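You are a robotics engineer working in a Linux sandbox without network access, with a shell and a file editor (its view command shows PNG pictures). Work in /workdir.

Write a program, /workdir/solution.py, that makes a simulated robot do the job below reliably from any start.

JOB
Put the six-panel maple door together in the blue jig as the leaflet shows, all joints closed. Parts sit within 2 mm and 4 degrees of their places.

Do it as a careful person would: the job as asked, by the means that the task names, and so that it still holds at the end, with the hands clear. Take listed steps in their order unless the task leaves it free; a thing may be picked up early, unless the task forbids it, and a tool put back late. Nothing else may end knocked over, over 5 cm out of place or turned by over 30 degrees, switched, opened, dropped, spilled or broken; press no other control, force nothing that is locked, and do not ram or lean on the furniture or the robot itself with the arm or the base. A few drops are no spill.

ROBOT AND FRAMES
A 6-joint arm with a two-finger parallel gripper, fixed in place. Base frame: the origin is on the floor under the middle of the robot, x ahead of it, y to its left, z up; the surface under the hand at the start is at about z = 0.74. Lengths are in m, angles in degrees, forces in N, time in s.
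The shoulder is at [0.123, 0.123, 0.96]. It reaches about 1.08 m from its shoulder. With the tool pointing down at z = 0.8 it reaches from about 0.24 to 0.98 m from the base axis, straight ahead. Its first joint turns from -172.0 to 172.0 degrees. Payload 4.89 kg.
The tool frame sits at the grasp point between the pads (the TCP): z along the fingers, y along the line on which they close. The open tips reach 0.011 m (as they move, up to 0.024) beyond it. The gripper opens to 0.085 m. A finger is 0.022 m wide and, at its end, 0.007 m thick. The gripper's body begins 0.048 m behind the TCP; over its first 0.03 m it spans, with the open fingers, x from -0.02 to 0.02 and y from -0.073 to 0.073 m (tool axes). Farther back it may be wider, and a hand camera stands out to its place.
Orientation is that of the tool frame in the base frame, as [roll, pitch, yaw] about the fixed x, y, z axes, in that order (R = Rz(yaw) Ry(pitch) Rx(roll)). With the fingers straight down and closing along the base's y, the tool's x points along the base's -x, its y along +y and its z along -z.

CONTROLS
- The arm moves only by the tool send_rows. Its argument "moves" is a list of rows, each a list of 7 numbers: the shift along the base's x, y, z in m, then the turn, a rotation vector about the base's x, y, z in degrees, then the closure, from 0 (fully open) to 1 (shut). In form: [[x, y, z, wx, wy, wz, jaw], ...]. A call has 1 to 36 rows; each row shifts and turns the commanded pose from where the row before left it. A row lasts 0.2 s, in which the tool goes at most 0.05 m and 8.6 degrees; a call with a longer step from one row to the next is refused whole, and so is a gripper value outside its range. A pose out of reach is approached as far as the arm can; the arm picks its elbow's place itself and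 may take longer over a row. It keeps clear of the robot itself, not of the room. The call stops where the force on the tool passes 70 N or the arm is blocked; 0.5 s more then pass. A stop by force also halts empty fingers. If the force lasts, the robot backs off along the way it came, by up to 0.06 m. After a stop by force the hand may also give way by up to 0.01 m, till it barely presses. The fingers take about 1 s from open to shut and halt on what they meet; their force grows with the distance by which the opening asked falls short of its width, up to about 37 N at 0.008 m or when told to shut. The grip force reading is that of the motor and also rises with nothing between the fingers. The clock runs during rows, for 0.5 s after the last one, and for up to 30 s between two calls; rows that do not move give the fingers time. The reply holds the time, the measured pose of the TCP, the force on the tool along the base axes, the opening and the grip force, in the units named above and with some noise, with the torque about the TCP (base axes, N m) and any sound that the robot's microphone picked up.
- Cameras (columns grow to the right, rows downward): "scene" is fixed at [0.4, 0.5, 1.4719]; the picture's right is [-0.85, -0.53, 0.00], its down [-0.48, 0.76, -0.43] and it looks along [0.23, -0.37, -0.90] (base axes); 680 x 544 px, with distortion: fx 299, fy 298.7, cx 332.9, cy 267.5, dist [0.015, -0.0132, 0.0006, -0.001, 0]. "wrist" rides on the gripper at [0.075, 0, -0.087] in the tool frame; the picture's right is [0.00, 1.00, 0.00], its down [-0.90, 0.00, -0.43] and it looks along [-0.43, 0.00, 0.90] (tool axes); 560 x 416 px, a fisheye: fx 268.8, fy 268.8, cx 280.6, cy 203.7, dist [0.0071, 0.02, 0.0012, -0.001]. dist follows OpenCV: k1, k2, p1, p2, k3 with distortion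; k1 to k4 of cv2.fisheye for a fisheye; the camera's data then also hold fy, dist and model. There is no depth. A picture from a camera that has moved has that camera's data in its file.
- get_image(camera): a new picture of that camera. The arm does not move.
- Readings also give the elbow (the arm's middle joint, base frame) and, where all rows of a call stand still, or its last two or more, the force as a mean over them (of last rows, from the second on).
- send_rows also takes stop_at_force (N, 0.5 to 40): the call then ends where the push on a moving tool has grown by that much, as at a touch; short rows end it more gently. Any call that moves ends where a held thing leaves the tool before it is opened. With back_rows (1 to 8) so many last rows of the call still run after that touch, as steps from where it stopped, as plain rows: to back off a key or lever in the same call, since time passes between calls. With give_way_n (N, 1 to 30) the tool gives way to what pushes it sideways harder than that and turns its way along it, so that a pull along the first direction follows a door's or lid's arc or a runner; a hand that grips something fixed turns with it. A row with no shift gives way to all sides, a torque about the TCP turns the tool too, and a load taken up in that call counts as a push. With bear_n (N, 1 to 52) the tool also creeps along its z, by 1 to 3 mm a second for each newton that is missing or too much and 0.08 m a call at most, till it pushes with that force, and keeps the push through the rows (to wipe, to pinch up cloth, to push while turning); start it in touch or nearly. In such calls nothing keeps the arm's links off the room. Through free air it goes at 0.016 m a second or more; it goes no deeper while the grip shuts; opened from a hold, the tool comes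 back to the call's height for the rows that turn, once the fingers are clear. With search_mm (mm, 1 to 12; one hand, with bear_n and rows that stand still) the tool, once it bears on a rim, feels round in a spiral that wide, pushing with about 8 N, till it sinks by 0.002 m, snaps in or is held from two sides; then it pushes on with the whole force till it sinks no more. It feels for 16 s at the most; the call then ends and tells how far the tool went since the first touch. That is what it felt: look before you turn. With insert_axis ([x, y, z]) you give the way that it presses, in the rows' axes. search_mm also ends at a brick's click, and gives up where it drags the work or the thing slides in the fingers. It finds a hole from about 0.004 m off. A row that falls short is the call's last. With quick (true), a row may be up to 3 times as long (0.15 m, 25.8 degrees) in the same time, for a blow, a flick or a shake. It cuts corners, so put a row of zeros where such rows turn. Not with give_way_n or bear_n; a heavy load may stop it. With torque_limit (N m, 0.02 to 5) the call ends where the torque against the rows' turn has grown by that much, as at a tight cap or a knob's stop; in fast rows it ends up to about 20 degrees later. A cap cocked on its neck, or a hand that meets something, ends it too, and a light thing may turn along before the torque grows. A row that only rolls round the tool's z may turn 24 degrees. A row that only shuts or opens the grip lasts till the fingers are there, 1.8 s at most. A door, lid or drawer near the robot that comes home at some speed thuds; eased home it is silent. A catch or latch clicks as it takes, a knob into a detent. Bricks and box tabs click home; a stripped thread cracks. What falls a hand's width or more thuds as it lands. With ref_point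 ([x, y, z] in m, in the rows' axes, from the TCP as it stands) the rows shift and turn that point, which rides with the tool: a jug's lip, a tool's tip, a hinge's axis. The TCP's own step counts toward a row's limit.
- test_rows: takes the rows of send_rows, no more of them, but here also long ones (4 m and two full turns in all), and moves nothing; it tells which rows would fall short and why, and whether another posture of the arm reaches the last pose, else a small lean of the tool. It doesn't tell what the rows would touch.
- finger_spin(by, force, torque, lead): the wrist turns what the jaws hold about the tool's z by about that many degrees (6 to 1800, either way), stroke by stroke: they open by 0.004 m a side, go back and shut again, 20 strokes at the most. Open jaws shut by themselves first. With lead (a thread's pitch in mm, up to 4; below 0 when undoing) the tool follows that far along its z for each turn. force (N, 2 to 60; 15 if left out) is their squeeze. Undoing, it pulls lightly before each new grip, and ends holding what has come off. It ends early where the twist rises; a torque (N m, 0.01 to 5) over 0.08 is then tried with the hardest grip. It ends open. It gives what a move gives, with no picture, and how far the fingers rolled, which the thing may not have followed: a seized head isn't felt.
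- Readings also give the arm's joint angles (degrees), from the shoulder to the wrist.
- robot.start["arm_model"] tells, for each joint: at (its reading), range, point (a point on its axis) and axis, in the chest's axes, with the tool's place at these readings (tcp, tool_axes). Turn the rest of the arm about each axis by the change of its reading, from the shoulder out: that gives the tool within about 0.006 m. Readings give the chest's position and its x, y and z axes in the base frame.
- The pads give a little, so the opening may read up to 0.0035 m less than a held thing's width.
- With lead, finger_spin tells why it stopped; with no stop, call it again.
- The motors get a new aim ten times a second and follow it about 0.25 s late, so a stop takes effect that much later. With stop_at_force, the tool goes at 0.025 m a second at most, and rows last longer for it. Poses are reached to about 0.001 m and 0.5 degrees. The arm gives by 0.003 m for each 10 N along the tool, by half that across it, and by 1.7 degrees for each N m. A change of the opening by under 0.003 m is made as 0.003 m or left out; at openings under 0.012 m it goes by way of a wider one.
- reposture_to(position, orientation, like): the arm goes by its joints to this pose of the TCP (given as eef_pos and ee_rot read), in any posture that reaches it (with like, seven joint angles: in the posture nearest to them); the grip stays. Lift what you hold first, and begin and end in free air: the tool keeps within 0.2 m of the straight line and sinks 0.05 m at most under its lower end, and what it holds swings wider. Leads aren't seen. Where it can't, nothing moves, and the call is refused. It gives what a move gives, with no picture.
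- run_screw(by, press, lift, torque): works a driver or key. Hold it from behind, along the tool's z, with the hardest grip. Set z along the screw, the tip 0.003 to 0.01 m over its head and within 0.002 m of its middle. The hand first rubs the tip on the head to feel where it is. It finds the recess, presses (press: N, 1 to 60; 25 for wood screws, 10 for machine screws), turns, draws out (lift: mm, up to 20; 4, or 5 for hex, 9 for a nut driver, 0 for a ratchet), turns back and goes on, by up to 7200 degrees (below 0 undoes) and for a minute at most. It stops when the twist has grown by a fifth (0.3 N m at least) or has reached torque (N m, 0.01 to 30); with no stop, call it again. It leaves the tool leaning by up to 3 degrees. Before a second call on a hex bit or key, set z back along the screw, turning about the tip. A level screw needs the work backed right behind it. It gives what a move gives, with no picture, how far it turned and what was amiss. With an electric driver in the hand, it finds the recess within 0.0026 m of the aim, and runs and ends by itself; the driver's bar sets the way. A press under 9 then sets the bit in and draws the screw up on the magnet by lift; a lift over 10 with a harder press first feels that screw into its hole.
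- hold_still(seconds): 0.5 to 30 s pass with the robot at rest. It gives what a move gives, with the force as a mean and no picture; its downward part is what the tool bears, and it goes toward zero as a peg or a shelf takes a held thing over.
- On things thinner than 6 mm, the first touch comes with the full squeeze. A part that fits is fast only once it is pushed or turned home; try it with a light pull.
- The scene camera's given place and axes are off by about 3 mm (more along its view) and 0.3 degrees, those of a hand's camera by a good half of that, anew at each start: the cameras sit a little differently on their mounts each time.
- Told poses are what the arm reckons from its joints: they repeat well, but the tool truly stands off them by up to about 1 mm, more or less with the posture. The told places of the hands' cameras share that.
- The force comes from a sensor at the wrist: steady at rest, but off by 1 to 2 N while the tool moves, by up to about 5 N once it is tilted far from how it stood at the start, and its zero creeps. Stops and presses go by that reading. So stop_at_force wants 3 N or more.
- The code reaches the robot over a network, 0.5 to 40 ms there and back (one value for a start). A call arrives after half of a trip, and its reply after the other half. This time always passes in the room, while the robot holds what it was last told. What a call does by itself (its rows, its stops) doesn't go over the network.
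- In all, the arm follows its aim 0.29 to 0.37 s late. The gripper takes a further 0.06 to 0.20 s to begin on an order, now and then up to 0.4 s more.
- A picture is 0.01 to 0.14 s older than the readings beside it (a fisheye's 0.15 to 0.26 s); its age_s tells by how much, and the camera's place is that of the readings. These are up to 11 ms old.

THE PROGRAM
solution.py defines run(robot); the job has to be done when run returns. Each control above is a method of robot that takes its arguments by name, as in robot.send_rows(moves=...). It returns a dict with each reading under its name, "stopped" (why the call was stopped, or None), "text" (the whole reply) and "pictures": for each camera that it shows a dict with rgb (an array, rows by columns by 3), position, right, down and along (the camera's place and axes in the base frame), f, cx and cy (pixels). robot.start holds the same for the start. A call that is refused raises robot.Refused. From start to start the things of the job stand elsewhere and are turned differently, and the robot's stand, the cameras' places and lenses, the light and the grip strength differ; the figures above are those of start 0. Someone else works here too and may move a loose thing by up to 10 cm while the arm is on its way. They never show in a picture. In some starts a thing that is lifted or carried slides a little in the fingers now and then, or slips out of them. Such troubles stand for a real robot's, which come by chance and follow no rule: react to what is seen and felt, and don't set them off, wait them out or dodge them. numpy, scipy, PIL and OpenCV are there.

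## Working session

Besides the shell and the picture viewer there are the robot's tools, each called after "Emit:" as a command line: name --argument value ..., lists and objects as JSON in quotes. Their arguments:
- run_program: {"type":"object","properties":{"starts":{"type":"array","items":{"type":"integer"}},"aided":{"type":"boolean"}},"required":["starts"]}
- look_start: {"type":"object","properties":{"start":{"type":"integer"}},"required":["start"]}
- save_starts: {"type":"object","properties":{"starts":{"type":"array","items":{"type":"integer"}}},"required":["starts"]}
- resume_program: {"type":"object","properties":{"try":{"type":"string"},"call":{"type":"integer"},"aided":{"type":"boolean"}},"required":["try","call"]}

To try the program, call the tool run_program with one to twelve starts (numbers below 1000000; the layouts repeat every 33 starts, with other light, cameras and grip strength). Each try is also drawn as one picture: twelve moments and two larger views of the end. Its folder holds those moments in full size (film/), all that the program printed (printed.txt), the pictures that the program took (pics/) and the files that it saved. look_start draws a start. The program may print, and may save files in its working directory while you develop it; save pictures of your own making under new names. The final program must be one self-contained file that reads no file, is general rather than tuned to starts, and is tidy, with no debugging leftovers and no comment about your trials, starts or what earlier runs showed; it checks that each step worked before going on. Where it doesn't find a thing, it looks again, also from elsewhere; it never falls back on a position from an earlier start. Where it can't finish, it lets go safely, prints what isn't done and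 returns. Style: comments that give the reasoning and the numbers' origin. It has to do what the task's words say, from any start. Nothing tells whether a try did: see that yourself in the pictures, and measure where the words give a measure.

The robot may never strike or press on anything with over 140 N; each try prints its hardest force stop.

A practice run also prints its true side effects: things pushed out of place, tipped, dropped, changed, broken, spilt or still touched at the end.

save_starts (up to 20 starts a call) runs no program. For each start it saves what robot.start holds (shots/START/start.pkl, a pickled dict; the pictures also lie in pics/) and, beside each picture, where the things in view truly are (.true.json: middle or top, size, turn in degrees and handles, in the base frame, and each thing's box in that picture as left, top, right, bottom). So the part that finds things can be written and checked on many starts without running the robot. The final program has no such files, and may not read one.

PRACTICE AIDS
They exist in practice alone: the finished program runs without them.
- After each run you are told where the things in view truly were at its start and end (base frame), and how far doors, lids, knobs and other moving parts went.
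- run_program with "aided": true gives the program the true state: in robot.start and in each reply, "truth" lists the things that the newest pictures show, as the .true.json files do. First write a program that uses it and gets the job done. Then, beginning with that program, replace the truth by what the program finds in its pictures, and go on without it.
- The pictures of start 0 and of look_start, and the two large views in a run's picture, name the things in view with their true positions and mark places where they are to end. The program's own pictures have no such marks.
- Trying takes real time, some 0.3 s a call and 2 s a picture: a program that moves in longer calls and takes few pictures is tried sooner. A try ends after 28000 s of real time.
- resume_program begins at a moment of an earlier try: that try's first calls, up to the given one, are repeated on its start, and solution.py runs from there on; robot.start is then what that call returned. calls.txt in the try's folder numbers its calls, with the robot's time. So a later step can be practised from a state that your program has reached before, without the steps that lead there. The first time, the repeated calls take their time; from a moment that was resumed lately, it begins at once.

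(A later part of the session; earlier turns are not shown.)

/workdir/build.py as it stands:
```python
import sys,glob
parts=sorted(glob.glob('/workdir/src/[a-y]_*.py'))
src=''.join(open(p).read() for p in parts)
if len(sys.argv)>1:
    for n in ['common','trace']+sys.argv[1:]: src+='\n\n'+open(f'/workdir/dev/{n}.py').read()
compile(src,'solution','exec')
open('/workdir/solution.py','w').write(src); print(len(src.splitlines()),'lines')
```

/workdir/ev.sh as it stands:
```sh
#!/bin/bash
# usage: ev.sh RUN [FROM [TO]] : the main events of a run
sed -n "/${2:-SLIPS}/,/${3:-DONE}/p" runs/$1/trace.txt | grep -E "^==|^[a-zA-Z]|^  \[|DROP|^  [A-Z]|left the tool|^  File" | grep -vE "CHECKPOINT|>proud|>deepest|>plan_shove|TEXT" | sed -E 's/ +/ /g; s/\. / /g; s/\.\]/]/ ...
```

Emit:
run_program --starts '[55,88,121,54,87,63,96,307,56,57,58,59]' --aided true

```text
start 55: the program ran to its end; ended at 1110 s after 606 calls; force stops 0; side effects: none; picture: runs/040_start55/film.png
truly, at the start (base frame, m): maple stile middle [0.394, 0.451, 0.762], turned -47.0 degrees; maple stile middle [0.35, 0.298, 0.762], turned -46.0 degrees; end rail middle [0.091, 0.597, 0.749], turned 52.0 degrees; middle rail middle [0.114, 0.688, 0.749], turned 50.0 degrees; middle rail middle [0.167, 0.774, 0.749], turned 44.0 degrees; end rail middle [0.234, 0.798, 0.749], turned 44.0 degrees; door panel middle [0.621, 0.109, 0.79], turned -43.0 degrees; door panel middle [0.648, 0.138, 0.79], turned -43.0 degrees; door panel middle [0.676, 0.168, 0.79], turned -43.0 degrees; door panel middle [0.703, 0.197, 0.79], turned -43.0 degrees; door panel middle [0.73, 0.226, 0.79], turned -43.0 degrees; door panel middle [0.757, 0.256, 0.79], turned -43.0 degrees; maple muntin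 middle [0.737, 0.54, 0.755], turned -109.0 degrees; maple muntin middle [0.729, -0.039, 0.755], turned -26.0 degrees; maple muntin middle [0.859, 0.065, 0.755], turned -94.0 degrees
truly, at the end (base frame, m): maple stile middle [0.488, 0.488, 0.774], turned -45.0 degrees; maple stile middle [0.487, 0.487, 0.979], turned -45.0 degrees; end rail middle [0.334, 0.641, 0.877], turned -45.0 degrees; middle rail middle [0.436, 0.539, 0.877], turned -45.0 degrees; middle rail middle [0.539, 0.436, 0.877], turned 135.0 degrees; end rail middle [0.641, 0.334, 0.877], turned 135.0 degrees; door panel middle [0.385, 0.59, 0.924], turned -45.0 degrees; door panel middle [0.488, 0.487, 0.924], turned -45.0 degrees; door panel middle [0.589, 0.385, 0.924], turned -45.0 degrees; door panel middle [0.385, 0.59, 0.829], turned -45.0 degrees; door panel middle [0.487, 0.488, 0.829], turned -45.0 degrees; door panel middle [0.59, 0.385, 0.829], turned -45.0 degrees; maple muntin middle [0.59, 0.385, 0.876], turned -45.0 degrees; maple muntin middle [0.385, 0.59, 0.876], turned -45.0 degrees; maple muntin middle [0.487, 0.487, 0.876], turned -45.0 degrees
the part has slipped out of the fingers; trying again
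DONE

start 88: the program ran to its end; ended at 1125 s after 599 calls; force stops 0; side effects: none; picture: runs/040_start88/film.png
truly, at the start (base frame, m): maple stile middle [0.394, 0.451, 0.762], turned -47.0 degrees; maple stile middle [0.35, 0.299, 0.762], turned -46.0 degrees; end rail middle [0.091, 0.597, 0.749], turned 52.0 degrees; middle rail middle [0.113, 0.689, 0.749], turned 50.0 degrees; middle rail middle [0.166, 0.774, 0.749], turned 44.0 degrees; end rail middle [0.234, 0.798, 0.749], turned 44.0 degrees; door panel middle [0.621, 0.109, 0.79], turned -43.0 degrees; door panel middle [0.648, 0.139, 0.79], turned -43.0 degrees; door panel middle [0.676, 0.168, 0.79], turned -43.0 degrees; door panel middle [0.703, 0.197, 0.79], turned -43.0 degrees; door panel middle [0.73, 0.227, 0.79], turned -43.0 degrees; door panel middle [0.757, 0.256, 0.79], turned -43.0 degrees; maple muntin middle [0.737, 0.54, 0.755], turned -109.0 degrees; maple muntin middle [0.729, -0.038, 0.755], turned -26.0 degrees; maple muntin middle [0.859, 0.066, 0.755], turned -94.0 degrees; panel holder middle [0.689, 0.183, 0.752], turned -43.0 degrees
truly, at the end (base frame, m): maple stile middle [0.488, 0.487, 0.774], turned -45.0 degrees; maple stile middle [0.488, 0.487, 0.979], turned -45.0 degrees; end rail middle [0.334, 0.641, 0.877], turned -45.0 degrees; middle rail middle [0.437, 0.539, 0.877], turned -45.0 degrees; middle rail middle [0.539, 0.436, 0.877], turned 135.0 degrees; end rail middle [0.642, 0.334, 0.877], turned 135.0 degrees; door panel middle [0.385, 0.59, 0.924], turned -45.0 degrees; door panel middle [0.488, 0.487, 0.924], turned -45.0 degrees; door panel middle [0.591, 0.385, 0.924], turned -45.0 degrees; door panel middle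 [0.385, 0.59, 0.829], turned -45.0 degrees; door panel middle [0.488, 0.488, 0.829], turned -45.0 degrees; door panel middle [0.591, 0.384, 0.829], turned -45.0 degrees; maple muntin middle [0.59, 0.385, 0.876], turned 135.0 degrees; maple muntin middle [0.385, 0.59, 0.876], turned -45.0 degrees; maple muntin middle [0.488, 0.487, 0.876], turned -45.0 degrees
a rail is not where it was; trying again
DONE

start 121: the program ran to its end; ended at 1118 s after 637 calls; force stops 0; side effects: none; picture: runs/040_start121/film.png
truly, at the start (base frame, m): maple stile middle [0.394, 0.451, 0.762], turned -47.0 degrees; maple stile middle [0.35, 0.299, 0.762], turned -46.0 degrees; end rail middle [0.091, 0.597, 0.749], turned 52.0 degrees; middle rail middle [0.113, 0.689, 0.749], turned 50.0 degrees; middle rail middle [0.166, 0.774, 0.749], turned 44.0 degrees; end rail middle [0.234, 0.798, 0.749], turned 44.0 degrees; door panel middle [0.621, 0.109, 0.79], turned -43.0 degrees; door panel middle [0.648, 0.139, 0.79], turned -43.0 degrees; door panel middle [0.676, 0.168, 0.79], turned -43.0 degrees; door panel middle [0.703, 0.197, 0.79], turned -43.0 degrees; door panel middle [0.73, 0.227, 0.79], turned -43.0 degrees; door panel middle [0.757, 0.256, 0.79], turned -43.0 degrees; maple muntin middle [0.737, 0.54, 0.755], turned -109.0 degrees; maple muntin middle [0.729, -0.038, 0.755], turned -26.0 degrees; maple muntin middle [0.859, 0.066, 0.755], turned -94.0 degrees; panel holder middle [0.689, 0.183, 0.752], turned -43.0 degrees
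truly, at the end (base frame, m): maple stile middle [0.488, 0.488, 0.774], turned -45.0 degrees; maple stile middle [0.488, 0.488, 0.979], turned -45.0 degrees; end rail middle [0.335, 0.642, 0.877], turned -45.0 degrees; middle rail middle [0.437, 0.539, 0.877], turned -45.0 degrees; middle rail middle [0.54, 0.437, 0.877], turned 135.0 degrees; end rail middle [0.642, 0.334, 0.877], turned 135.0 degrees; door panel middle [0.386, 0.591, 0.924], turned -45.0 degrees; door panel middle [0.489, 0.488, 0.924], turned -45.0 degrees; door panel middle [0.591, 0.385, 0.924], turned -45.0 degrees; door panel middle [0.386, 0.59, 0.829], turned -45.0 degrees; door panel middle [0.488, 0.488, 0.829], turned -45.0 degrees; door panel middle [0.59, 0.386, 0.829], turned -45.0 degrees; maple muntin middle [0.591, 0.386, 0.876], turned 135.0 degrees; maple muntin middle [0.386, 0.591, 0.876], turned -45.0 degrees; maple muntin middle [0.488, 0.488, 0.876], turned -45.0 degrees
the part has slipped out of the fingers; trying again
DONE

start 54: the program ran to its end; ended at 1165 s after 631 calls; force stops 0; side effects: none; picture: runs/040_start54/film.png
truly, at the start (base frame, m): maple stile middle [0.583, 0.105, 0.762], turned -88.0 degrees; maple stile middle [0.693, 0.106, 0.762], turned -93.0 degrees; end rail middle [0.619, 0.555, 0.749], turned -10.0 degrees; middle rail middle [0.723, 0.492, 0.749], turned -6.0 degrees; middle rail middle [0.836, 0.547, 0.749], turned -2.0 degrees; end rail middle [0.911, 0.519, 0.749], turned 3.0 degrees; door panel middle [0.678, -0.332, 0.79], turned -67.0 degrees; door panel middle [0.715, -0.316, 0.79], turned -67.0 degrees; door panel middle [0.752, -0.3, 0.79], turned -67.0 degrees; door panel middle [0.788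, -0.284, 0.79], turned -67.0 degrees; door panel middle [0.825, -0.268, 0.79], turned -67.0 degrees; door panel middle [0.862, -0.252, 0.79], turned -67.0 degrees; maple muntin middle [0.643, -0.492, 0.755], turned -145.0 degrees; maple muntin middle [0.917, -0.475, 0.755], turned -124.0 degrees; maple muntin middle [0.996, -0.3, 0.755], turned 67.0 degrees
truly, at the end (base frame, m): maple stile middle [0.84, 0.099, 0.774], turned -90.0 degrees; maple stile middle [0.84, 0.099, 0.979], turned -90.0 degrees; end rail middle [0.84, 0.317, 0.877], turned -90.0 degrees; middle rail middle [0.84, 0.172, 0.877], turned 90.0 degrees; middle rail middle [0.84, 0.027, 0.877], turned 90.0 degrees; end rail middle [0.84, -0.118, 0.877], turned 90.0 degrees; door panel middle [0.84, 0.244, 0.924], turned -90.0 degrees; door panel middle [0.84, 0.099, 0.924], turned -90.0 degrees; door panel middle [0.84, -0.046, 0.924], turned -90.0 degrees; door panel middle [0.84, 0.244, 0.829], turned -90.0 degrees; door panel middle [0.84, 0.098, 0.829], turned -90.0 degrees; door panel middle [0.84, -0.046, 0.829], turned -90.0 degrees; maple muntin middle [0.84, 0.244, 0.876], turned -90.0 degrees; maple muntin middle [0.84, 0.099, 0.876], turned -90.0 degrees; maple muntin middle [0.84, -0.046, 0.876], turned -90.0 degrees
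DONE

start 87: the program ran to its end; ended at 1249 s after 637 calls; force stops 0; side effects: none; picture: runs/040_start87/film.png
truly, at the start (base frame, m): maple stile middle [0.583, 0.105, 0.762], turned -88.0 degrees; maple stile middle [0.693, 0.106, 0.762], turned -93.0 degrees; end rail middle [0.619, 0.555, 0.749], turned -10.0 degrees; middle rail middle [0.723, 0.492, 0.749], turned -6.0 degrees; middle rail middle [0.836, 0.547, 0.749], turned -2.0 degrees; end rail middle [0.911, 0.519, 0.749], turned 3.0 degrees; door panel middle [0.678, -0.332, 0.79], turned -67.0 degrees; door panel middle [0.715, -0.316, 0.79], turned -67.0 degrees; door panel middle [0.752, -0.3, 0.79], turned -67.0 degrees; door panel middle [0.788, -0.284, 0.79], turned -67.0 degrees; door panel middle [0.825, -0.268, 0.79], turned -67.0 degrees; door panel middle [0.862, -0.252, 0.79], turned -67.0 degrees; maple muntin middle [0.643, -0.492, 0.755], turned -145.0 degrees; maple muntin middle [0.917, -0.475, 0.755], turned -124.0 degrees; maple muntin middle [0.996, -0.299, 0.755], turned 67.0 degrees; panel holder middle [0.77, -0.292, 0.752], turned -67.0 degrees
truly, at the end (base frame, m): maple stile middle [0.84, 0.1, 0.774], turned -90.0 degrees; maple stile middle [0.839, 0.1, 0.979], turned -90.0 degrees; end rail middle [0.84, 0.318, 0.877], turned -90.0 degrees; middle rail middle [0.839, 0.173, 0.877], turned 90.0 degrees; middle rail middle [0.839, 0.028, 0.877], turned 90.0 degrees; end rail middle [0.84, -0.117, 0.877], turned 90.0 degrees; door panel middle [0.839, 0.245, 0.924], turned -90.0 degrees; door panel middle [0.839, 0.101, 0.924], turned -90.0 degrees; door panel middle [0.839, -0.045, 0.924], turned -90.0 degrees; door panel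 middle [0.839, 0.246, 0.829], turned -90.0 degrees; door panel middle [0.84, 0.1, 0.829], turned -90.0 degrees; door panel middle [0.84, -0.044, 0.829], turned -90.0 degrees; maple muntin middle [0.84, 0.245, 0.876], turned -90.0 degrees; maple muntin middle [0.839, 0.1, 0.876], turned -90.0 degrees; maple muntin middle [0.839, -0.045, 0.876], turned 90.0 degrees
a muntin is not where it was; trying again
DONE

start 63: the program ran to its end; ended at 1228 s after 665 calls; force stops 0; side effects: none; picture: runs/040_start63/film.png
truly, at the start (base frame, m): maple stile middle [0.732, 0.099, 0.762], turned -103.0 degrees; maple stile middle [0.605, 0.181, 0.762], turned -90.0 degrees; end rail middle [0.653, 0.586, 0.749], turned -1.0 degrees; middle rail middle [0.729, 0.572, 0.749], turned -1.0 degrees; middle rail middle [0.795, 0.565, 0.749], turned 0.0 degrees; end rail middle [0.885, 0.561, 0.749], turned -15.0 degrees; door panel middle [0.662, -0.217, 0.79], turned -104.0 degrees; door panel middle [0.701, -0.226, 0.79], turned -104.0 degrees; door panel middle [0.74, -0.236, 0.79], turned -104.0 degrees; door panel middle [0.779, -0.245, 0.79], turned -104.0 degrees; door panel middle [0.818, -0.255, 0.79], turned -104.0 degrees; door panel middle [0.857, -0.264, 0.79], turned -104.0 degrees; maple muntin middle [0.957, -0.015, 0.755], turned 42.0 degrees; maple muntin middle [0.683, -0.381, 0.755], turned -174.0 degrees; maple muntin middle [0.589, -0.292, 0.755], turned -91.0 degrees; panel holder middle [0.76, -0.24, 0.752], turned -104.0 degrees
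truly, at the end (base frame, m): maple stile middle [0.84, 0.149, 0.774], turned -90.0 degrees; maple stile middle [0.84, 0.149, 0.979], turned -90.0 degrees; end rail middle [0.841, 0.367, 0.877], turned -90.0 degrees; middle rail middle [0.841, 0.222, 0.877], turned 90.0 degrees; middle rail middle [0.84, 0.077, 0.877], turned 90.0 degrees; end rail middle [0.841, -0.068, 0.877], turned 90.0 degrees; door panel middle [0.841, 0.293, 0.924], turned -90.0 degrees; door panel middle [0.841, 0.149, 0.924], turned -90.0 degrees; door panel middle [0.841, 0.004, 0.924], turned -90.0 degrees; door panel middle [0.84, 0.294, 0.829], turned -90.0 degrees; door panel middle [0.84, 0.149, 0.829], turned -90.0 degrees; door panel middle [0.84, 0.004, 0.829], turned -90.0 degrees; maple muntin middle [0.84, 0.004, 0.876], turned 90.0 degrees; maple muntin middle [0.84, 0.149, 0.876], turned -90.0 degrees; maple muntin middle [0.84, 0.294, 0.876], turned -90.0 degrees
the part has slipped out of the fingers; trying again
the part has slipped out of the fingers; trying again
a panel has been moved; trying again
DONE

start 96: the program ran to its end; ended at 1504 s after 753 calls; force stops 0; side effects: none; picture: runs/040_start96/film.png
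truly, at the start (base frame, m): maple stile middle [0.732, 0.099, 0.762], turned -103.0 degrees; maple stile middle [0.605, 0.181, 0.762], turned -90.0 degrees; end rail middle [0.653, 0.586, 0.749], turned -1.0 degrees; middle rail middle [0.729, 0.572, 0.749], turned -1.0 degrees; middle rail middle [0.795, 0.565, 0.749], turned 0.0 degrees; end rail middle [0.885, 0.561, 0.749], turned -15.0 degrees; door panel middle [0.662, -0.217, 0.79], turned -104.0 degrees; door panel middle [0.701, -0.226, 0.79], turned -104.0 degrees; door panel middle [0.74, -0.236, 0.79], turned -104.0 degrees; door panel middle [0.779, -0.245, 0.79], turned -104.0 degrees; door panel middle [0.818, -0.255, 0.79], turned -104.0 degrees; door panel middle [0.857, -0.264, 0.79], turned -104.0 degrees; maple muntin middle [0.957, -0.015, 0.755], turned 42.0 degrees; maple muntin middle [0.683, -0.381, 0.755], turned -174.0 degrees; maple muntin middle [0.589, -0.292, 0.755], turned -91.0 degrees
truly, at the end (base frame, m): maple stile middle [0.84, 0.149, 0.774], turned -90.0 degrees; maple stile middle [0.839, 0.149, 0.979], turned -90.0 degrees; end rail middle [0.839, 0.367, 0.877], turned -90.0 degrees; middle rail middle [0.839, 0.222, 0.877], turned 90.0 degrees; middle rail middle [0.84, 0.077, 0.877], turned 90.0 degrees; end rail middle [0.839, -0.068, 0.877], turned 90.0 degrees; door panel middle [0.839, 0.294, 0.924], turned -90.0 degrees; door panel middle [0.839, 0.149, 0.924], turned -90.0 degrees; door panel middle [0.84, 0.005, 0.924], turned -90.0 degrees; door panel middle [0.84, 0.294, 0.829], turned -90.0 degrees; door panel middle [0.839, 0.15, 0.829], turned 90.0 degrees; door panel middle [0.84, 0.004, 0.829], turned -90.0 degrees; maple muntin middle [0.84,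 0.004, 0.876], turned 90.0 degrees; maple muntin middle [0.839, 0.294, 0.876], turned -90.0 degrees; maple muntin middle [0.839, 0.15, 0.876], turned 90.0 degrees
a rail is not where it was; trying again
the part has slipped out of the fingers; trying again
DONE

start 307: the program ran to its end; ended at 1150 s after 619 calls; force stops 0; side effects: none; picture: runs/040_start307/film.png
truly, at the start (base frame, m): maple stile middle [0.646, 0.227, 0.762], turned 84.0 degrees; maple stile middle [0.553, 0.213, 0.762], turned -96.0 degrees; end rail middle [0.525, 0.628, 0.749], turned -7.0 degrees; middle rail middle [0.61, 0.679, 0.749], turned -6.0 degrees; middle rail middle [0.685, 0.692, 0.749], turned -3.0 degrees; end rail middle [0.765, 0.708, 0.749], turned 1.0 degrees; door panel middle [0.544, -0.15, 0.79], turned -93.0 degrees; door panel middle [0.584, -0.151, 0.79], turned -93.0 degrees; door panel middle [0.624, -0.153, 0.79], turned -93.0 degrees; door panel middle [0.664, -0.155, 0.79], turned -93.0 degrees; door panel middle [0.704, -0.157, 0.79], turned -93.0 degrees; door panel middle [0.744, -0.159, 0.79], turned -93.0 degrees; maple muntin middle [0.968, -0.037, 0.755], turned -168.0 degrees; maple muntin middle [0.581, -0.311, 0.755], turned 136.0 degrees; maple muntin middle [0.811, -0.286, 0.755], turned 31.0 degrees; panel holder middle [0.644, -0.154, 0.752], turned -93.0 degrees
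truly, at the end (base frame, m): maple stile middle [0.74, 0.251, 0.774], turned 90.0 degrees; maple stile middle [0.74, 0.251, 0.98], turned -90.0 degrees; end rail middle [0.74, 0.468, 0.877], turned -90.0 degrees; middle rail middle [0.74, 0.323, 0.877], turned 90.0 degrees; middle rail middle [0.739, 0.178, 0.877], turned 90.0 degrees; end rail middle [0.739, 0.033, 0.877], turned 90.0 degrees; door panel middle [0.74, 0.396, 0.924], turned -90.0 degrees; door panel middle [0.739, 0.251, 0.924], turned -90.0 degrees; door panel middle [0.739, 0.106, 0.924], turned -90.0 degrees; door panel middle [0.74, 0.395, 0.829], turned -90.0 degrees; door panel middle [0.74, 0.251, 0.829], turned -90.0 degrees; door panel middle [0.739, 0.105, 0.829], turned -90.0 degrees; maple muntin middle [0.739, 0.106, 0.876], turned -90.0 degrees; maple muntin middle [0.74, 0.396, 0.876], turned 90.0 degrees; maple muntin middle [0.74, 0.251, 0.876], turned 90.0 degrees
the part has slipped out of the fingers; trying again
a rail is not where it was; trying again
DONE

start 56: the program ran to its end; ended at 1447 s after 700 calls; force stops 0; side effects: none; picture: runs/040_start56/film.png
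truly, at the start (base frame, m): 
truly, at the end (base frame, m): maple stile middle [0.79, 0.1, 0.774], turned -90.0 degrees; maple stile middle [0.79, 0.1, 0.979], turned -90.0 degrees; end rail middle [0.79, 0.318, 0.877], turned -90.0 degrees; middle rail middle [0.79, 0.173, 0.877], turned 90.0 degrees; middle rail middle [0.79, 0.028, 0.877], turned 90.0 degrees; end rail middle [0.79, -0.117, 0.877], turned 90.0 degrees; door panel middle [0.79, 0.1, 0.924], turned -90.0 degrees; door panel middle [0.79, -0.044, 0.924], turned -90.0 degrees; door panel middle [0.79, 0.245, 0.829], turned -90.0 degrees; door panel middle [0.79, 0.1, 0.829], turned -90.0 degrees; door panel middle [0.789, 0.245, 0.924], turned -90.0 degrees; door panel middle [0.79, -0.045, 0.829], turned -90.0 degrees; maple muntin middle [0.79, -0.045, 0.876], turned -90.0 degrees; maple muntin middle [0.79, 0.245, 0.876], turned 90.0 degrees; maple muntin middle [0.79, 0.1, 0.876], turned -90.0 degrees
the part has slipped out of the fingers; trying again
a rail is not where it was; trying again
the part has slipped out of the fingers; trying again
the part has slipped out of the fingers; trying again
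DONE

start 57: the program ran to its end; ended at 1212 s after 649 calls; force stops 0; side effects: none; picture: runs/040_start57/film.png
truly, at the start (base frame, m): 
truly, at the end (base frame, m): maple stile middle [0.74, 0.15, 0.774], turned -90.0 degrees; maple stile middle [0.74, 0.15, 0.979], turned -90.0 degrees; end rail middle [0.74, 0.368, 0.877], turned -90.0 degrees; middle rail middle [0.74, 0.222, 0.877], turned 90.0 degrees; middle rail middle [0.74, 0.077, 0.877], turned 90.0 degrees; end rail middle [0.74, -0.068, 0.877], turned 90.0 degrees; door panel middle [0.74, 0.295, 0.924], turned -90.0 degrees; door panel middle [0.74, 0.149, 0.924], turned -90.0 degrees; door panel middle [0.74, 0.004, 0.924], turned -90.0 degrees; door panel middle [0.74, 0.295, 0.829], turned -90.0 degrees; door panel middle [0.74, 0.151, 0.829], turned -90.0 degrees; door panel middle [0.74, 0.005, 0.829], turned -90.0 degrees; maple muntin middle [0.74, 0.15, 0.876], turned -90.0 degrees; maple muntin middle [0.74, 0.295, 0.876], turned 90.0 degrees; maple muntin middle [0.74, 0.005, 0.876], turned 90.0 degrees
a rail is not where it was; trying again
DONE

start 58: the program ran to its end; ended at 1119 s after 576 calls; force stops 0; side effects: none; picture: runs/040_start58/film.png
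truly, at the start (base frame, m): maple stile middle [0.697, 0.171, 0.762], turned -88.0 degrees; maple stile middle [0.618, 0.199, 0.762], turned -96.0 degrees; end rail middle [0.625, 0.564, 0.749], turned -4.0 degrees; middle rail middle [0.716, 0.611, 0.749], turned -11.0 degrees; middle rail middle [0.815, 0.572, 0.749], turned 0.0 degrees; end rail middle [0.902, 0.612, 0.749], turned 10.0 degrees; door panel middle [0.611, -0.177, 0.79], turned -99.0 degrees; door panel middle [0.651, -0.183, 0.79], turned -99.0 degrees; door panel middle [0.69, -0.189, 0.79], turned -99.0 degrees; door panel middle [0.73, -0.195, 0.79], turned -99.0 degrees; door panel middle [0.769, -0.201, 0.79], turned -99.0 degrees; door panel middle [0.809, -0.207, 0.79], turned -99.0 degrees; maple muntin middle [0.898, -0.358, 0.755], turned 104.0 degrees; maple muntin middle [0.642, -0.4, 0.755], turned -45.0 degrees; maple muntin middle [0.921, -0.165, 0.755], turned 169.0 degrees; panel holder middle [0.71, -0.192, 0.752], turned -99.0 degrees
truly, at the end (base frame, m): maple stile middle [0.84, 0.15, 0.774], turned -90.0 degrees; maple stile middle [0.84, 0.15, 0.979], turned -90.0 degrees; end rail middle [0.84, -0.068, 0.877], turned 90.0 degrees; middle rail middle [0.84, 0.222, 0.877], turned 90.0 degrees; middle rail middle [0.84, 0.077, 0.877], turned 90.0 degrees; end rail middle [0.84, 0.367, 0.877], turned -90.0 degrees; door panel middle [0.84, 0.295, 0.924], turned -90.0 degrees; door panel middle [0.84, 0.149, 0.924], turned -90.0 degrees; door panel middle [0.84, 0.005, 0.924], turned -90.0 degrees; door panel middle [0.84, 0.295, 0.829], turned -90.0 degrees; door panel middle [0.84, 0.15, 0.829], turned -90.0 degrees; door panel middle [0.84, 0.005, 0.829], turned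 -90.0 degrees; maple muntin middle [0.84, 0.005, 0.876], turned 90.0 degrees; maple muntin middle [0.84, 0.295, 0.876], turned -90.0 degrees; maple muntin middle [0.84, 0.15, 0.876], turned 90.0 degrees
DONE

start 59: the program ran to its end; ended at 1150 s after 646 calls; force stops 0; side effects: none; picture: runs/040_start59/film.png
truly, at the start (base frame, m): maple stile middle [0.602, 0.231, 0.762], turned -91.0 degrees; maple stile middle [0.509, 0.277, 0.762], turned -85.0 degrees; end rail middle [0.547, 0.704, 0.749], turned 0.0 degrees; middle rail middle [0.615, 0.652, 0.749], turned 2.0 degrees; middle rail middle [0.728, 0.685, 0.749], turned 12.0 degrees; end rail middle [0.828, 0.698, 0.749], turned -6.0 degrees; door panel middle [0.578, -0.122, 0.79], turned -101.0 degrees; door panel middle [0.617, -0.13, 0.79], turned -101.0 degrees; door panel middle [0.656, -0.137, 0.79], turned -101.0 degrees; door panel middle [0.695, -0.145, 0.79], turned -101.0 degrees; door panel middle [0.735, -0.153, 0.79], turned -101.0 degrees; door panel middle [0.774, -0.16, 0.79], turned -101.0 degrees; maple muntin middle [0.868, -0.131, 0.755], turned -130.0 degrees; maple muntin middle [0.552, -0.308, 0.755], turned 82.0 degrees; maple muntin middle [0.829, -0.279, 0.755], turned -2.0 degrees; panel holder middle [0.676, -0.141, 0.752], turned -101.0 degrees
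truly, at the end (base frame, m): maple stile middle [0.74, 0.25, 0.774], turned -90.0 degrees; maple stile middle [0.739, 0.25, 0.979], turned -90.0 degrees; end rail middle [0.74, 0.467, 0.877], turned -90.0 degrees; middle rail middle [0.739, 0.322, 0.877], turned 90.0 degrees; middle rail middle [0.739, 0.178, 0.877], turned 90.0 degrees; end rail middle [0.74, 0.033, 0.877], turned 90.0 degrees; door panel middle [0.739, 0.396, 0.924], turned -90.0 degrees; door panel middle [0.739, 0.251, 0.924], turned -90.0 degrees; door panel middle [0.74, 0.105, 0.924], turned -90.0 degrees; door panel middle [0.739, 0.395, 0.829], turned -90.0 degrees; door panel middle [0.739, 0.25, 0.829], turned -90.0 degrees; door panel middle [0.74, 0.105, 0.829], turned -90.0 degrees; maple muntin middle [0.74, 0.105, 0.876], turned -90.0 degrees; maple muntin middle [0.739, 0.395, 0.876], turned 90.0 degrees; maple muntin middle [0.739, 0.25, 0.876], turned 90.0 degrees
DONE
```

```bash
cd /workdir && python3 build.py && cat ev3.sh && ./ev3.sh 040_start96 "== 0" | cut -c1-200 | head -90
```

```text
2266 lines
#!/bin/bash
# compact events: only finds, picks of strays, shoves and troubles
./ev.sh "$@" | grep -E "^==|LOCATE|<plan_shove|DROP|>pick|>set_down|^[a-zA-Z]" | grep -vE "cost [0-3]\.. open (37|63|2.|1.) |has slipped" | sed -E 's/^== ([0-9]+).*/=\1/; s/LOCATE \[[^]]*\] ([0-9]) views at \[[^]]*\] ->/L\1/; s/ err \[(-?[01](\.[0-9])? ?)+\] tilt [0-9]+//; s/ [0-9]+s$//; s/<plan_shove/SHOVE/; s/array//; s/[(),'"'"']//g; s/ tool z/ z/; s/-0([] ])/0\1/g; s/^ //' | tr '\n' '@' | sed -E 's/@=/ =/g; s/@(\[[0-9]+\] )(SHOVE|>pick|>set_down)/ \2/g' | tr '@' '\n'
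=0
[45] L5 muntin [-442 251 15] up [0 0 1] level =1 >set_down [-200 175 15] up [0 0 1] =2 >pick middle rail [415 45 10] up [0 1 0] cost 1.8 open 52 z [0.71 0 -0.71] y [0 -1 0] =3 =4
a rail is not where it was
[221] L5 rail [397 230 9] up [0 -1 0] level =5 =6
[310] L3 panel [-86 22 52] up [0 -0.24 -0.97]
[319] L7 panel [-86 22 53] up [-0.01 0.24 0.97] >pick panel [-86 22 53] up [-0.01 0.24 0.97] cost 9.1 open 52 z [-0.22 -0.11 -0.97] y [-0.01 0.99 -0.11] >set_down [-25 125 34] up [0 0.64 0.77]
[347] L5 panel [-31 132 3] up [0 1 0] level >pick panel [-31 132 3] up [0 1 0] cost 7.5 open 85 z [0 0 -1] y [0.14 -0.99 0 ] =7 =8 =9 =10 =11 =12 =13 =14
DONE
```

View /workdir/runs/040_start55/film.png

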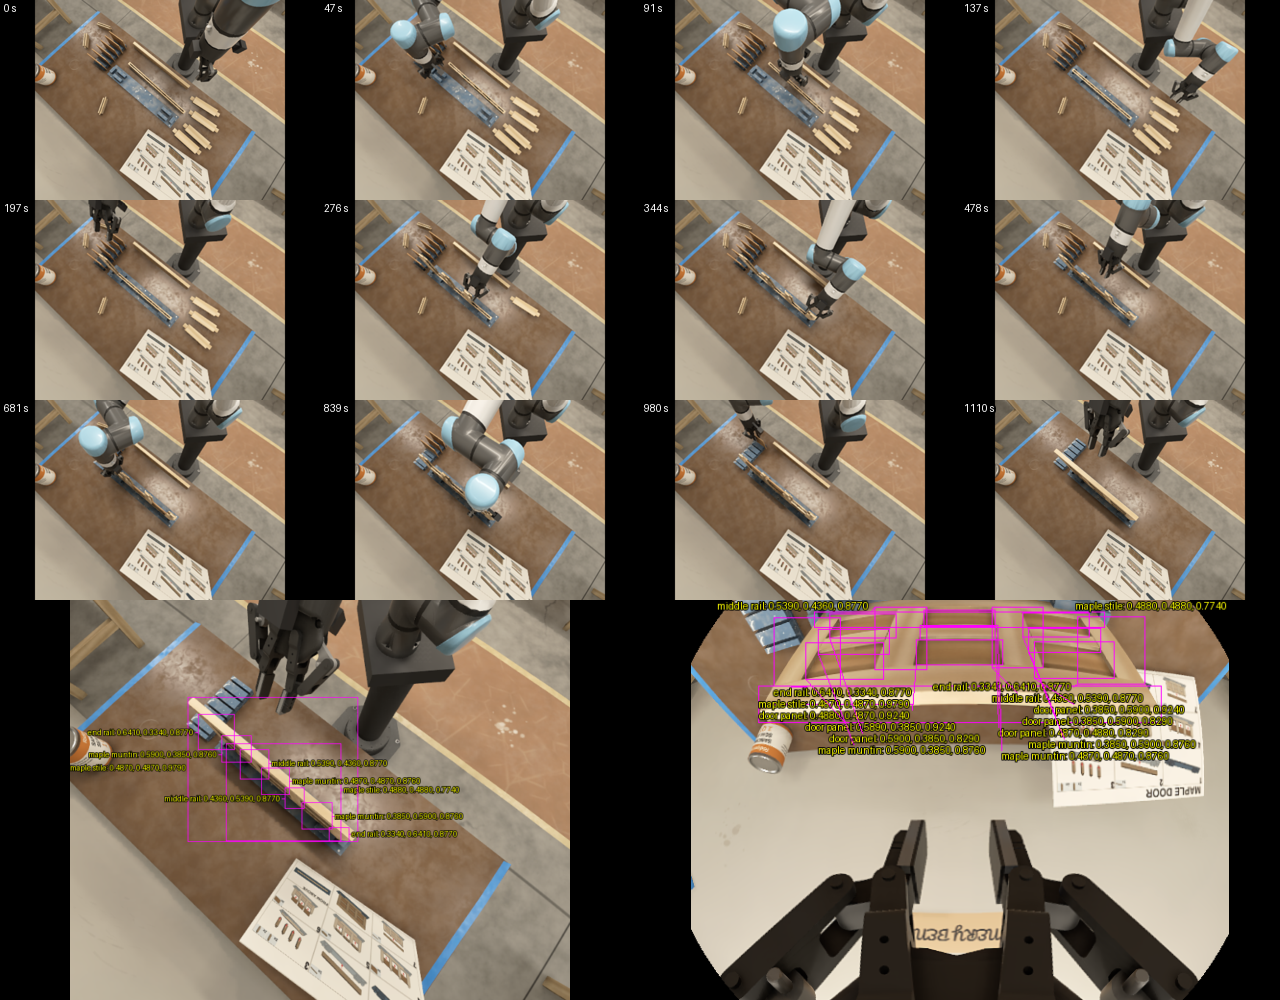

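```bash
cd /workdir && cat src/a_geom.py src/b_shape.py src/c_view.py
```

```text
"""Puts the six-panel maple door together in the blue jig, in the leaflet's order.

The wrist camera finds the jig and the parts by fitting box models to their edges. Each part is then
taken, measured in the fingers, lowered into its grooves by feel, and looked at (and pressed, if need
be) before the next. A part that has been moved or has slipped is searched for and taken as it lies.

Lengths are in m and angles in degrees, unless a comment says otherwise; joint angles are in rad.
"""
import contextlib
import functools
import itertools

import cv2
import numpy as np
from scipy.ndimage import maximum_filter
from scipy.spatial.transform import Rotation

MM = 0.001
DEG = np.pi / 180
X, Y, Z = np.eye(3)


# ---------------------------------------------------------------- poses (4 x 4 matrices)

def pose(rot=None, at=(0, 0, 0)):
    T = np.eye(4)
    if rot is not None:
        T[:3, :3] = rot
    T[:3, 3] = at
    return T


def shift(x=0.0, y=0.0, z=0.0):
    return pose(None, (x, y, z))


def lifted(T, height):
    return shift(0, 0, height) @ T


def turn(axis, degrees):
    return pose(Rotation.from_rotvec(np.asarray(axis) * degrees * DEG).as_matrix())


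def motion(v):
    """The pose for six numbers: a shift (m) and a rotation vector (rad)."""
    return pose(Rotation.from_rotvec(v[3:6]).as_matrix(), v[:3])


def numbers(T):
    """The inverse of motion()."""
    return np.r_[T[:3, 3], Rotation.from_matrix(T[:3, :3]).as_rotvec()]


def inv(T):
    return pose(T[:3, :3].T, -T[:3, :3].T @ T[:3, 3])


def apply(T, points):
    return np.asarray(points) @ T[:3, :3].T + T[:3, 3]


def unit(v):
    return v / np.maximum(np.linalg.norm(v, axis=-1, keepdims=True), 1e-12)


def heading(v):
    return np.arctan2(v[1], v[0]) / DEG


def spread(x, y, z, rx, ry, rz):
    """Six standard deviations, given in mm and degrees."""
    return np.array([x * MM, y * MM, z * MM, rx * DEG, ry * DEG, rz * DEG])


def span(half, step):
    n = int(round(half / step))
    return np.arange(-n, n + 1) * step


def between(A, B, share):
    """The pose a share of the way from A to B: a straight shift and an even turn."""
    step = Rotation.from_matrix(B[:3, :3] @ A[:3, :3].T).as_rotvec()
    return pose(Rotation.from_rotvec(step * share).as_matrix() @ A[:3, :3],
                A[:3, 3] + share * (B[:3, 3] - A[:3, 3]))


def apart(A, B):
    """The distance (m) and the angle (degrees) between two poses."""
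    v = numbers(inv(A) @ B)
    return np.linalg.norm(v[:3]), np.linalg.norm(v[3:]) / DEG


def pointing_down(yaw, tilt=0.0):
    """The hand with its camera toward `yaw`; `tilt` swings the fingers toward the camera's side."""
    return turn(Z, yaw) @ turn(Y, -tilt) @ turn(X, 180)


def blocks(boxes, T):
    """Boxes ((low, high) on each axis) standing at T, as rows of centre, half sizes and axes."""
    boxes = np.asarray(boxes, float).reshape(-1, 3, 2)
    return np.c_[apply(T, boxes.mean(2)), np.ptp(boxes, axis=2) / 2, np.tile(T[:3, :3].T.ravel(), (len(boxes), 1))]


def clearance(a, b, enough=0.05):
    """The least gap between two sets of blocks, by their separating axes; below zero if they cut."""
    reach = np.linalg.norm(a[:, 3:6], axis=1)[:, None] + enough
    local = np.einsum("bij,abj->abi", b[:, 6:].reshape(-1, 3, 3), a[:, None, :3] - b[:, :3])
    i, j = np.nonzero(np.linalg.norm(np.maximum(np.abs(local) - b[:, 3:6], 0), axis=2) < reach)
    if not len(i):
        return enough
    a, b = a[i], b[j]
    A, B = a[:, 6:].reshape(-1, 3, 3), b[:, 6:].reshape(-1, 3, 3)
    axes = np.concatenate([A, B, unit(np.cross(A[:, :, None], B[:, None]).reshape(-1, 9, 3) + 1e-9)], 1)
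    gap = (np.abs(axes @ (a[:, :3] - b[:, :3])[..., None])
           - np.abs(axes @ A.transpose(0, 2, 1)) @ a[:, 3:6, None]
           - np.abs(axes @ B.transpose(0, 2, 1)) @ b[:, 3:6, None])
    return min(enough, gap.max(1).min())


# ---------------------------------------------------------------- shapes

class Shape:
    """A solid made of boxes (x0, x1, y0, y1, z0, z1, in mm) with points along its outer edges.

    Each point has the direction of its edge and the normals of the two faces that meet there.
    """

    def __init__(self, name, boxes, colour, hull=None, step=4.0):
        self.name, self.kind, self.colour = name, name.split()[-1], colour
        boxes = np.sort(np.array(boxes, float).reshape(-1, 3, 2), axis=2)
        self.boxes = boxes * MM
        self.half = np.abs(self.boxes).max(axis=(0, 2))
        self.length = np.eye(3)[self.half.argmax()]
        # Fewer boxes round it, to keep clear of.
        self.hull = np.sort(np.reshape(hull, (-1, 3, 2)), axis=2) * MM if hull else np.c_[-self.half, self.half][None]
        cuts = [np.unique(boxes[:, a]) for a in range(3)]
        full = np.zeros([len(c) + 1 for c in cuts], bool)       # cells, with an empty border
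        for box in boxes:
            full[tuple(slice(*(np.searchsorted(cuts[a], box[a]) + 1)) for a in range(3))] = True
        self.edges = []
        for a in range(3):
            b, c = (a + 1) % 3, (a + 2) % 3
            cells = full.transpose(a, b, c)
            for j, k in itertools.product(range(len(cuts[b])), range(len(cuts[c]))):
                four = cells[:, j:j + 2, k:k + 2].reshape(-1, 4)
                corner = np.where(four.sum(1) == 1, four.argmax(1), -1)
                for which, run in itertools.groupby(range(len(corner)), corner.__getitem__):
                    if which >= 0:
                        run = list(run)
                        ends = np.zeros((2, 3))
                        ends[:, a] = cuts[a][run[0] - 1], cuts[a][run[-1]]
                        ends[:, b], ends[:, c] = cuts[b][j], cuts[c][k]
                        self.edges.append((ends, np.eye(3)[b] * (1 - 2 * (which // 2)),
                                           np.eye(3)[c] * (1 - 2 * (which % 2))))
        rows = []
        for index, (ends, n1, n2) in enumerate(self.edges):
            length = np.linalg.norm(ends[1] - ends[0])
            if length < 1:
                continue
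            # Short edges get more than their share: they alone fix a long part lengthwise.
            count = int(max(2, min(length / 2.0, 6), length / step))
            margin = min(1.5, length / 3) / length
            for t in np.linspace(margin, 1 - margin, count):
                rows.append(np.r_[(ends[0] + t * (ends[1] - ends[0])) * MM,
                                  (ends[1] - ends[0]) / length, n1, n2, index])
        rows = np.array(rows)
        self.points, self.along, self.n1, self.n2 = (rows[:, i:i + 3] for i in (0, 3, 6, 9))
        self.edge = rows[:, 12].astype(int)

    def skin(self):
        """Points spread over the hull, and for each its outward normal times its share of the area."""
        size = np.ptp(self.hull, axis=2)
        step, points, normals = np.sqrt(2 * (size * np.roll(size, 1, 1)).sum() / 160), [], []
        for box, axis, side in itertools.product(self.hull, range(3), (0, 1)):
            counts = np.where(np.arange(3) == axis, 1, np.ceil(np.ptp(box, axis=1) / step)).astype(int)
            ticks = [np.linspace(*ends, 2 * n + 1)[1::2] for ends, n in zip(box, counts)]
            face = np.array(list(itertools.product(*ticks)))
            face[:, axis] = box[axis, side]
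            inside = (np.abs(face[:, None] - self.hull.mean(2)) < size / 2 - 1e-6).all(2).any(1)
            area = np.prod(np.delete(np.ptp(box, axis=1), axis)) / len(face)
            points += list(face[~inside])
            normals += [np.eye(3)[axis] * (2 * side - 1) * area] * (~inside).sum()
        return np.array(points), np.array(normals)

    def offset(self, A, B):
        """The most by which the edges stand apart at two poses."""
        return np.abs(apply(A, self.points) - apply(B, self.points)).max()

    def hides(self, T, eye, points):
        """Which of the points (base frame) this solid, standing at T, hides from the eye."""
        back = inv(T)
        start = apply(back, eye)
        ray = apply(back, points) - start
        ray = np.where(np.abs(ray) < 1e-9, 1e-9, ray)
        t = (self.boxes[None] - start[None, None, :, None]) / ray[:, None, :, None]
        enter, leave = t.min(3).max(2), t.max(3).min(2)
        limit = 1 - 0.3 * MM / np.linalg.norm(ray, axis=1, keepdims=True)
        return ((enter < leave) & (enter < limit) & (leave > 0)).any(1)


def both(*boxes, axis):
    """The boxes and their mirror images along an axis."""
    sign = np.ones(6)
    sign[2 * axis:2 * axis + 2] = -1
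    return [np.array(b) * s for b in boxes for s in (np.ones(6), sign)]


# Weights on red, green and blue that make a material stand out from the brown bench and its
# grey highlights.
WOOD = np.array([0.6, 0.7, -0.85], np.float32)
BLUE = np.array([-0.55, 0.25, 0.85], np.float32)

# The parts' sizes, fitted to close pictures from many sides. Every part has its thickness along y.
# Grooves are 6.4 wide and 10 deep, tenons and panels 5.8 thick, so a joint has 0.3 mm of play a side.
STILE = Shape("stile", both((-240, 240, 3.2, 9.5, -22.5, 22.5), axis=1)
              + both((230.3, 240, -3.2, 3.2, -22.5, 22.5), (85.3, 204.7, -3.2, 3.2, -22.5, 12.5), axis=0)
              + [(-59.7, 59.7, -3.2, 3.2, -22.5, 12.5), (-240, 240, -3.2, 3.2, -22.5, -2.5)], WOOD)
RAIL_BOXES = (both((-22.5, 22.5, 3.2, 9.5, -80, 80), axis=1)
              + both((-12.4, 12.4, -2.9, 2.9, 80, 104), axis=2) + [(-12.5, 12.5, -3.2, 3.2, -80, 80)])
RAIL_HULL = [(-22.5, 22.5, -9.5, 9.5, -80, 80), (-12.4, 12.4, -2.9, 2.9, -104, 104)]
MIDDLE_RAIL = Shape("middle rail", RAIL_BOXES, WOOD, RAIL_HULL)
END_RAIL = Shape("end rail", RAIL_BOXES + [(-22.5, -12.5, -3.2, 3.2, -80, 80)], WOOD, RAIL_HULL)    # groove at +x
MUNTIN = Shape("muntin", both((-49.6, 49.6, 3.2, 9.5, -15, 15), axis=1)
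               + [(-49.6, 49.6, -3.2, 3.2, -5.7, 5.7), (-59.3, 59.3, -2.9, 2.9, -5.7, 5.7)], WOOD,
               [(-49.6, 49.6, -9.5, 9.5, -15, 15), (-59.3, 59.3, -2.9, 2.9, -5.7, 5.7)])
PANEL = Shape("panel", [(-59.3, 59.3, -2.85, 2.85, -41.7, 41.7)], WOOD)
# The jig's origin is on the bench under its middle: a plate, two pairs of cheeks and two end stops.
# The figures are those of its bevelled edges as they show in pictures.
JIG_BOXES = ([(-274.7, 274.7, -44.5, 44.5, 0, 11.1)]
             + both(*both((155.3, 224.8, 10.1, 28.7, 11.1, 37.4), axis=1),
                    (240.9, 261.8, -19.7, 19.7, 11.1, 37.4), axis=0))
JIG = Shape("jig", JIG_BOXES, BLUE, JIG_BOXES)


def finger_tip(width):
    """How far the finger tips reach past the TCP: they swing on links 57 mm long."""
    return 0.024 - 0.057 * (1 - np.sqrt(1 - (max(width / 2 - 0.006, 0) / 0.057) ** 2))


def hand_boxes(width):
    """The gripper in the tool frame at an opening, measured in pictures of it."""
    w, tip = max(width, 0.0) / 2 / MM, finger_tip(width) / MM
    boxes = (both((-11, 11, w, w + 7.5, tip - 38, tip), (-8, 8, w, w + 14, tip - 45, tip - 7),
                 (-19.5, 19.5, min(w, 12), w + 30, tip - 60, tip - 38), axis=1)
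            + [(-19.5, 19.5, -64 - w / 4, 64 + w / 4, -105, min(tip - 60, -48)),     # knuckles
               (-38, 38, -38, 38, -200, -105),                                        # body
               (-55, -35, -26, 26, -120, -81),                                        # box on its back
               (35, 70, -6, 6, -130, -98), (64, 99, -13, 13, -119, -86)])             # camera
    return np.reshape(boxes, (-1, 3, 2)) * MM


def hand_outline(width):
    """Sets of points (tool frame) whose hulls cover the gripper in the wrist camera's picture."""
    w, tip = max(width, 0.0) / 2 / MM, finger_tip(width) / MM
    pad = [(11, w, tip), (11, w + 8, tip), (11, w, tip - 38), (8, w + 15, tip - 8), (8, w + 24, tip - 40)]
    inner = [(19.5, w + 2, tip - 43), (19.5, w + 10, tip - 35), (19.5, w + 20, tip - 40),
             (19.5, 6, -85), (19.5, 24, -85)]
    outer = [(10, w + 10, tip - 45), (10, w + 28, tip - 27), (10, w + 38, tip - 35),
             (10, 62 + w / 3, -78), (10, 30, -90)]
    palm = [(18, 0, -53), (18, 25, -53), (18, 45, -62), (30, 45, -90), (30, 0, -90)]
    sets = []
    for corners, side in itertools.product((pad, inner, outer, palm), (-1, 1)):
        points = np.vstack([np.array(corners) * [x, side, 1] for x in (-1, 1)]) * MM
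        sets.append(np.vstack([(points[:, None] * t + points * (1 - t)).reshape(-1, 3) for t in (0.25, 0.5)]))
    return sets


# ---------------------------------------------------------------- pictures

class View:
    """One picture of the wrist's fisheye camera. `told` is the camera's pose as the robot gives it."""

    def __init__(self, picture):
        self.rgb = np.asarray(picture["rgb"], np.float32)
        u, _, vt = np.linalg.svd(np.stack([picture[k] for k in ("right", "down", "along")], 1))
        self.told = pose(u @ vt, picture["position"])
        self.T = self.told
        self.f = np.array([picture["f"], picture["fy"]])
        self.centre = np.array([picture["cx"], picture["cy"]])
        self.dist = np.asarray(picture["dist"], float)
        self.smooth = cv2.GaussianBlur(self.rgb, (0, 0), 0.6)
        self.valid = np.ones(self.rgb.shape[:2], np.uint8)
        self.valid[:3] = self.valid[-3:] = self.valid[:, :3] = self.valid[:, -3:] = 0
        v, u = np.indices(self.valid.shape)
        # The lens's image circle ends about 1.07 focal lengths from the centre.
        self.valid[np.hypot(u - self.centre[0], v - self.centre[1]) > 1.04 * self.f[0]] = 0

    @property
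    def eye(self):
        return self.T[:3, 3]

    def middle(self, height):
        """Where the middle of the picture's unhidden part meets a height."""
        ray = (self.T @ turn(X, 12))[:3, 2]
        return (self.eye + ray * (height - self.eye[2]) / min(ray[2], -0.5))[:2]

    def project(self, points):
        c, k = (points - self.eye) @ self.T[:3, :3], self.dist
        r = np.maximum(np.hypot(c[..., 0], c[..., 1]), 1e-9)
        t = np.minimum(np.arctan2(r, c[..., 2]), 1.5)
        t2 = t * t
        bent = t * (1 + t2 * (k[0] + t2 * (k[1] + t2 * (k[2] + t2 * k[3]))))
        return c[..., :2] * (bent / r)[..., None] * self.f + self.centre

    def rays(self):
        """The direction of every second pixel."""
        v, u = np.indices(self.valid.shape)[:, ::2, ::2]
        flat, t = (np.dstack([u, v]) - self.centre) / self.f, np.linspace(0, 1.4, 200)
        angle = np.interp(np.linalg.norm(flat, axis=2), t * np.polyval(np.r_[self.dist[::-1], 1], t * t), t)
        return np.dstack([unit(flat) * np.sin(angle)[..., None], np.cos(angle)]) @ self.T[:3, :3].T

    def shows(self, uv):
        return sample(self.valid, uv, cv2.INTER_NEAREST) > 0


def sample(image, uv, mode=cv2.INTER_LINEAR):
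    """The image's values at pixel places of any array shape; zero outside."""
    flat = np.asarray(uv, np.float32).reshape(-1, 2)
    padded = np.zeros((len(flat) // 1000 * 1000 + 1000, 2), np.float32)   # remap limits a side's length
    padded[:len(flat)] = flat
    out = cv2.remap(image, padded.reshape(-1, 1000, 2), None, mode)
    return out.reshape((-1,) + image.shape[2:])[:len(flat)].reshape(uv.shape[:-1] + image.shape[2:])
```

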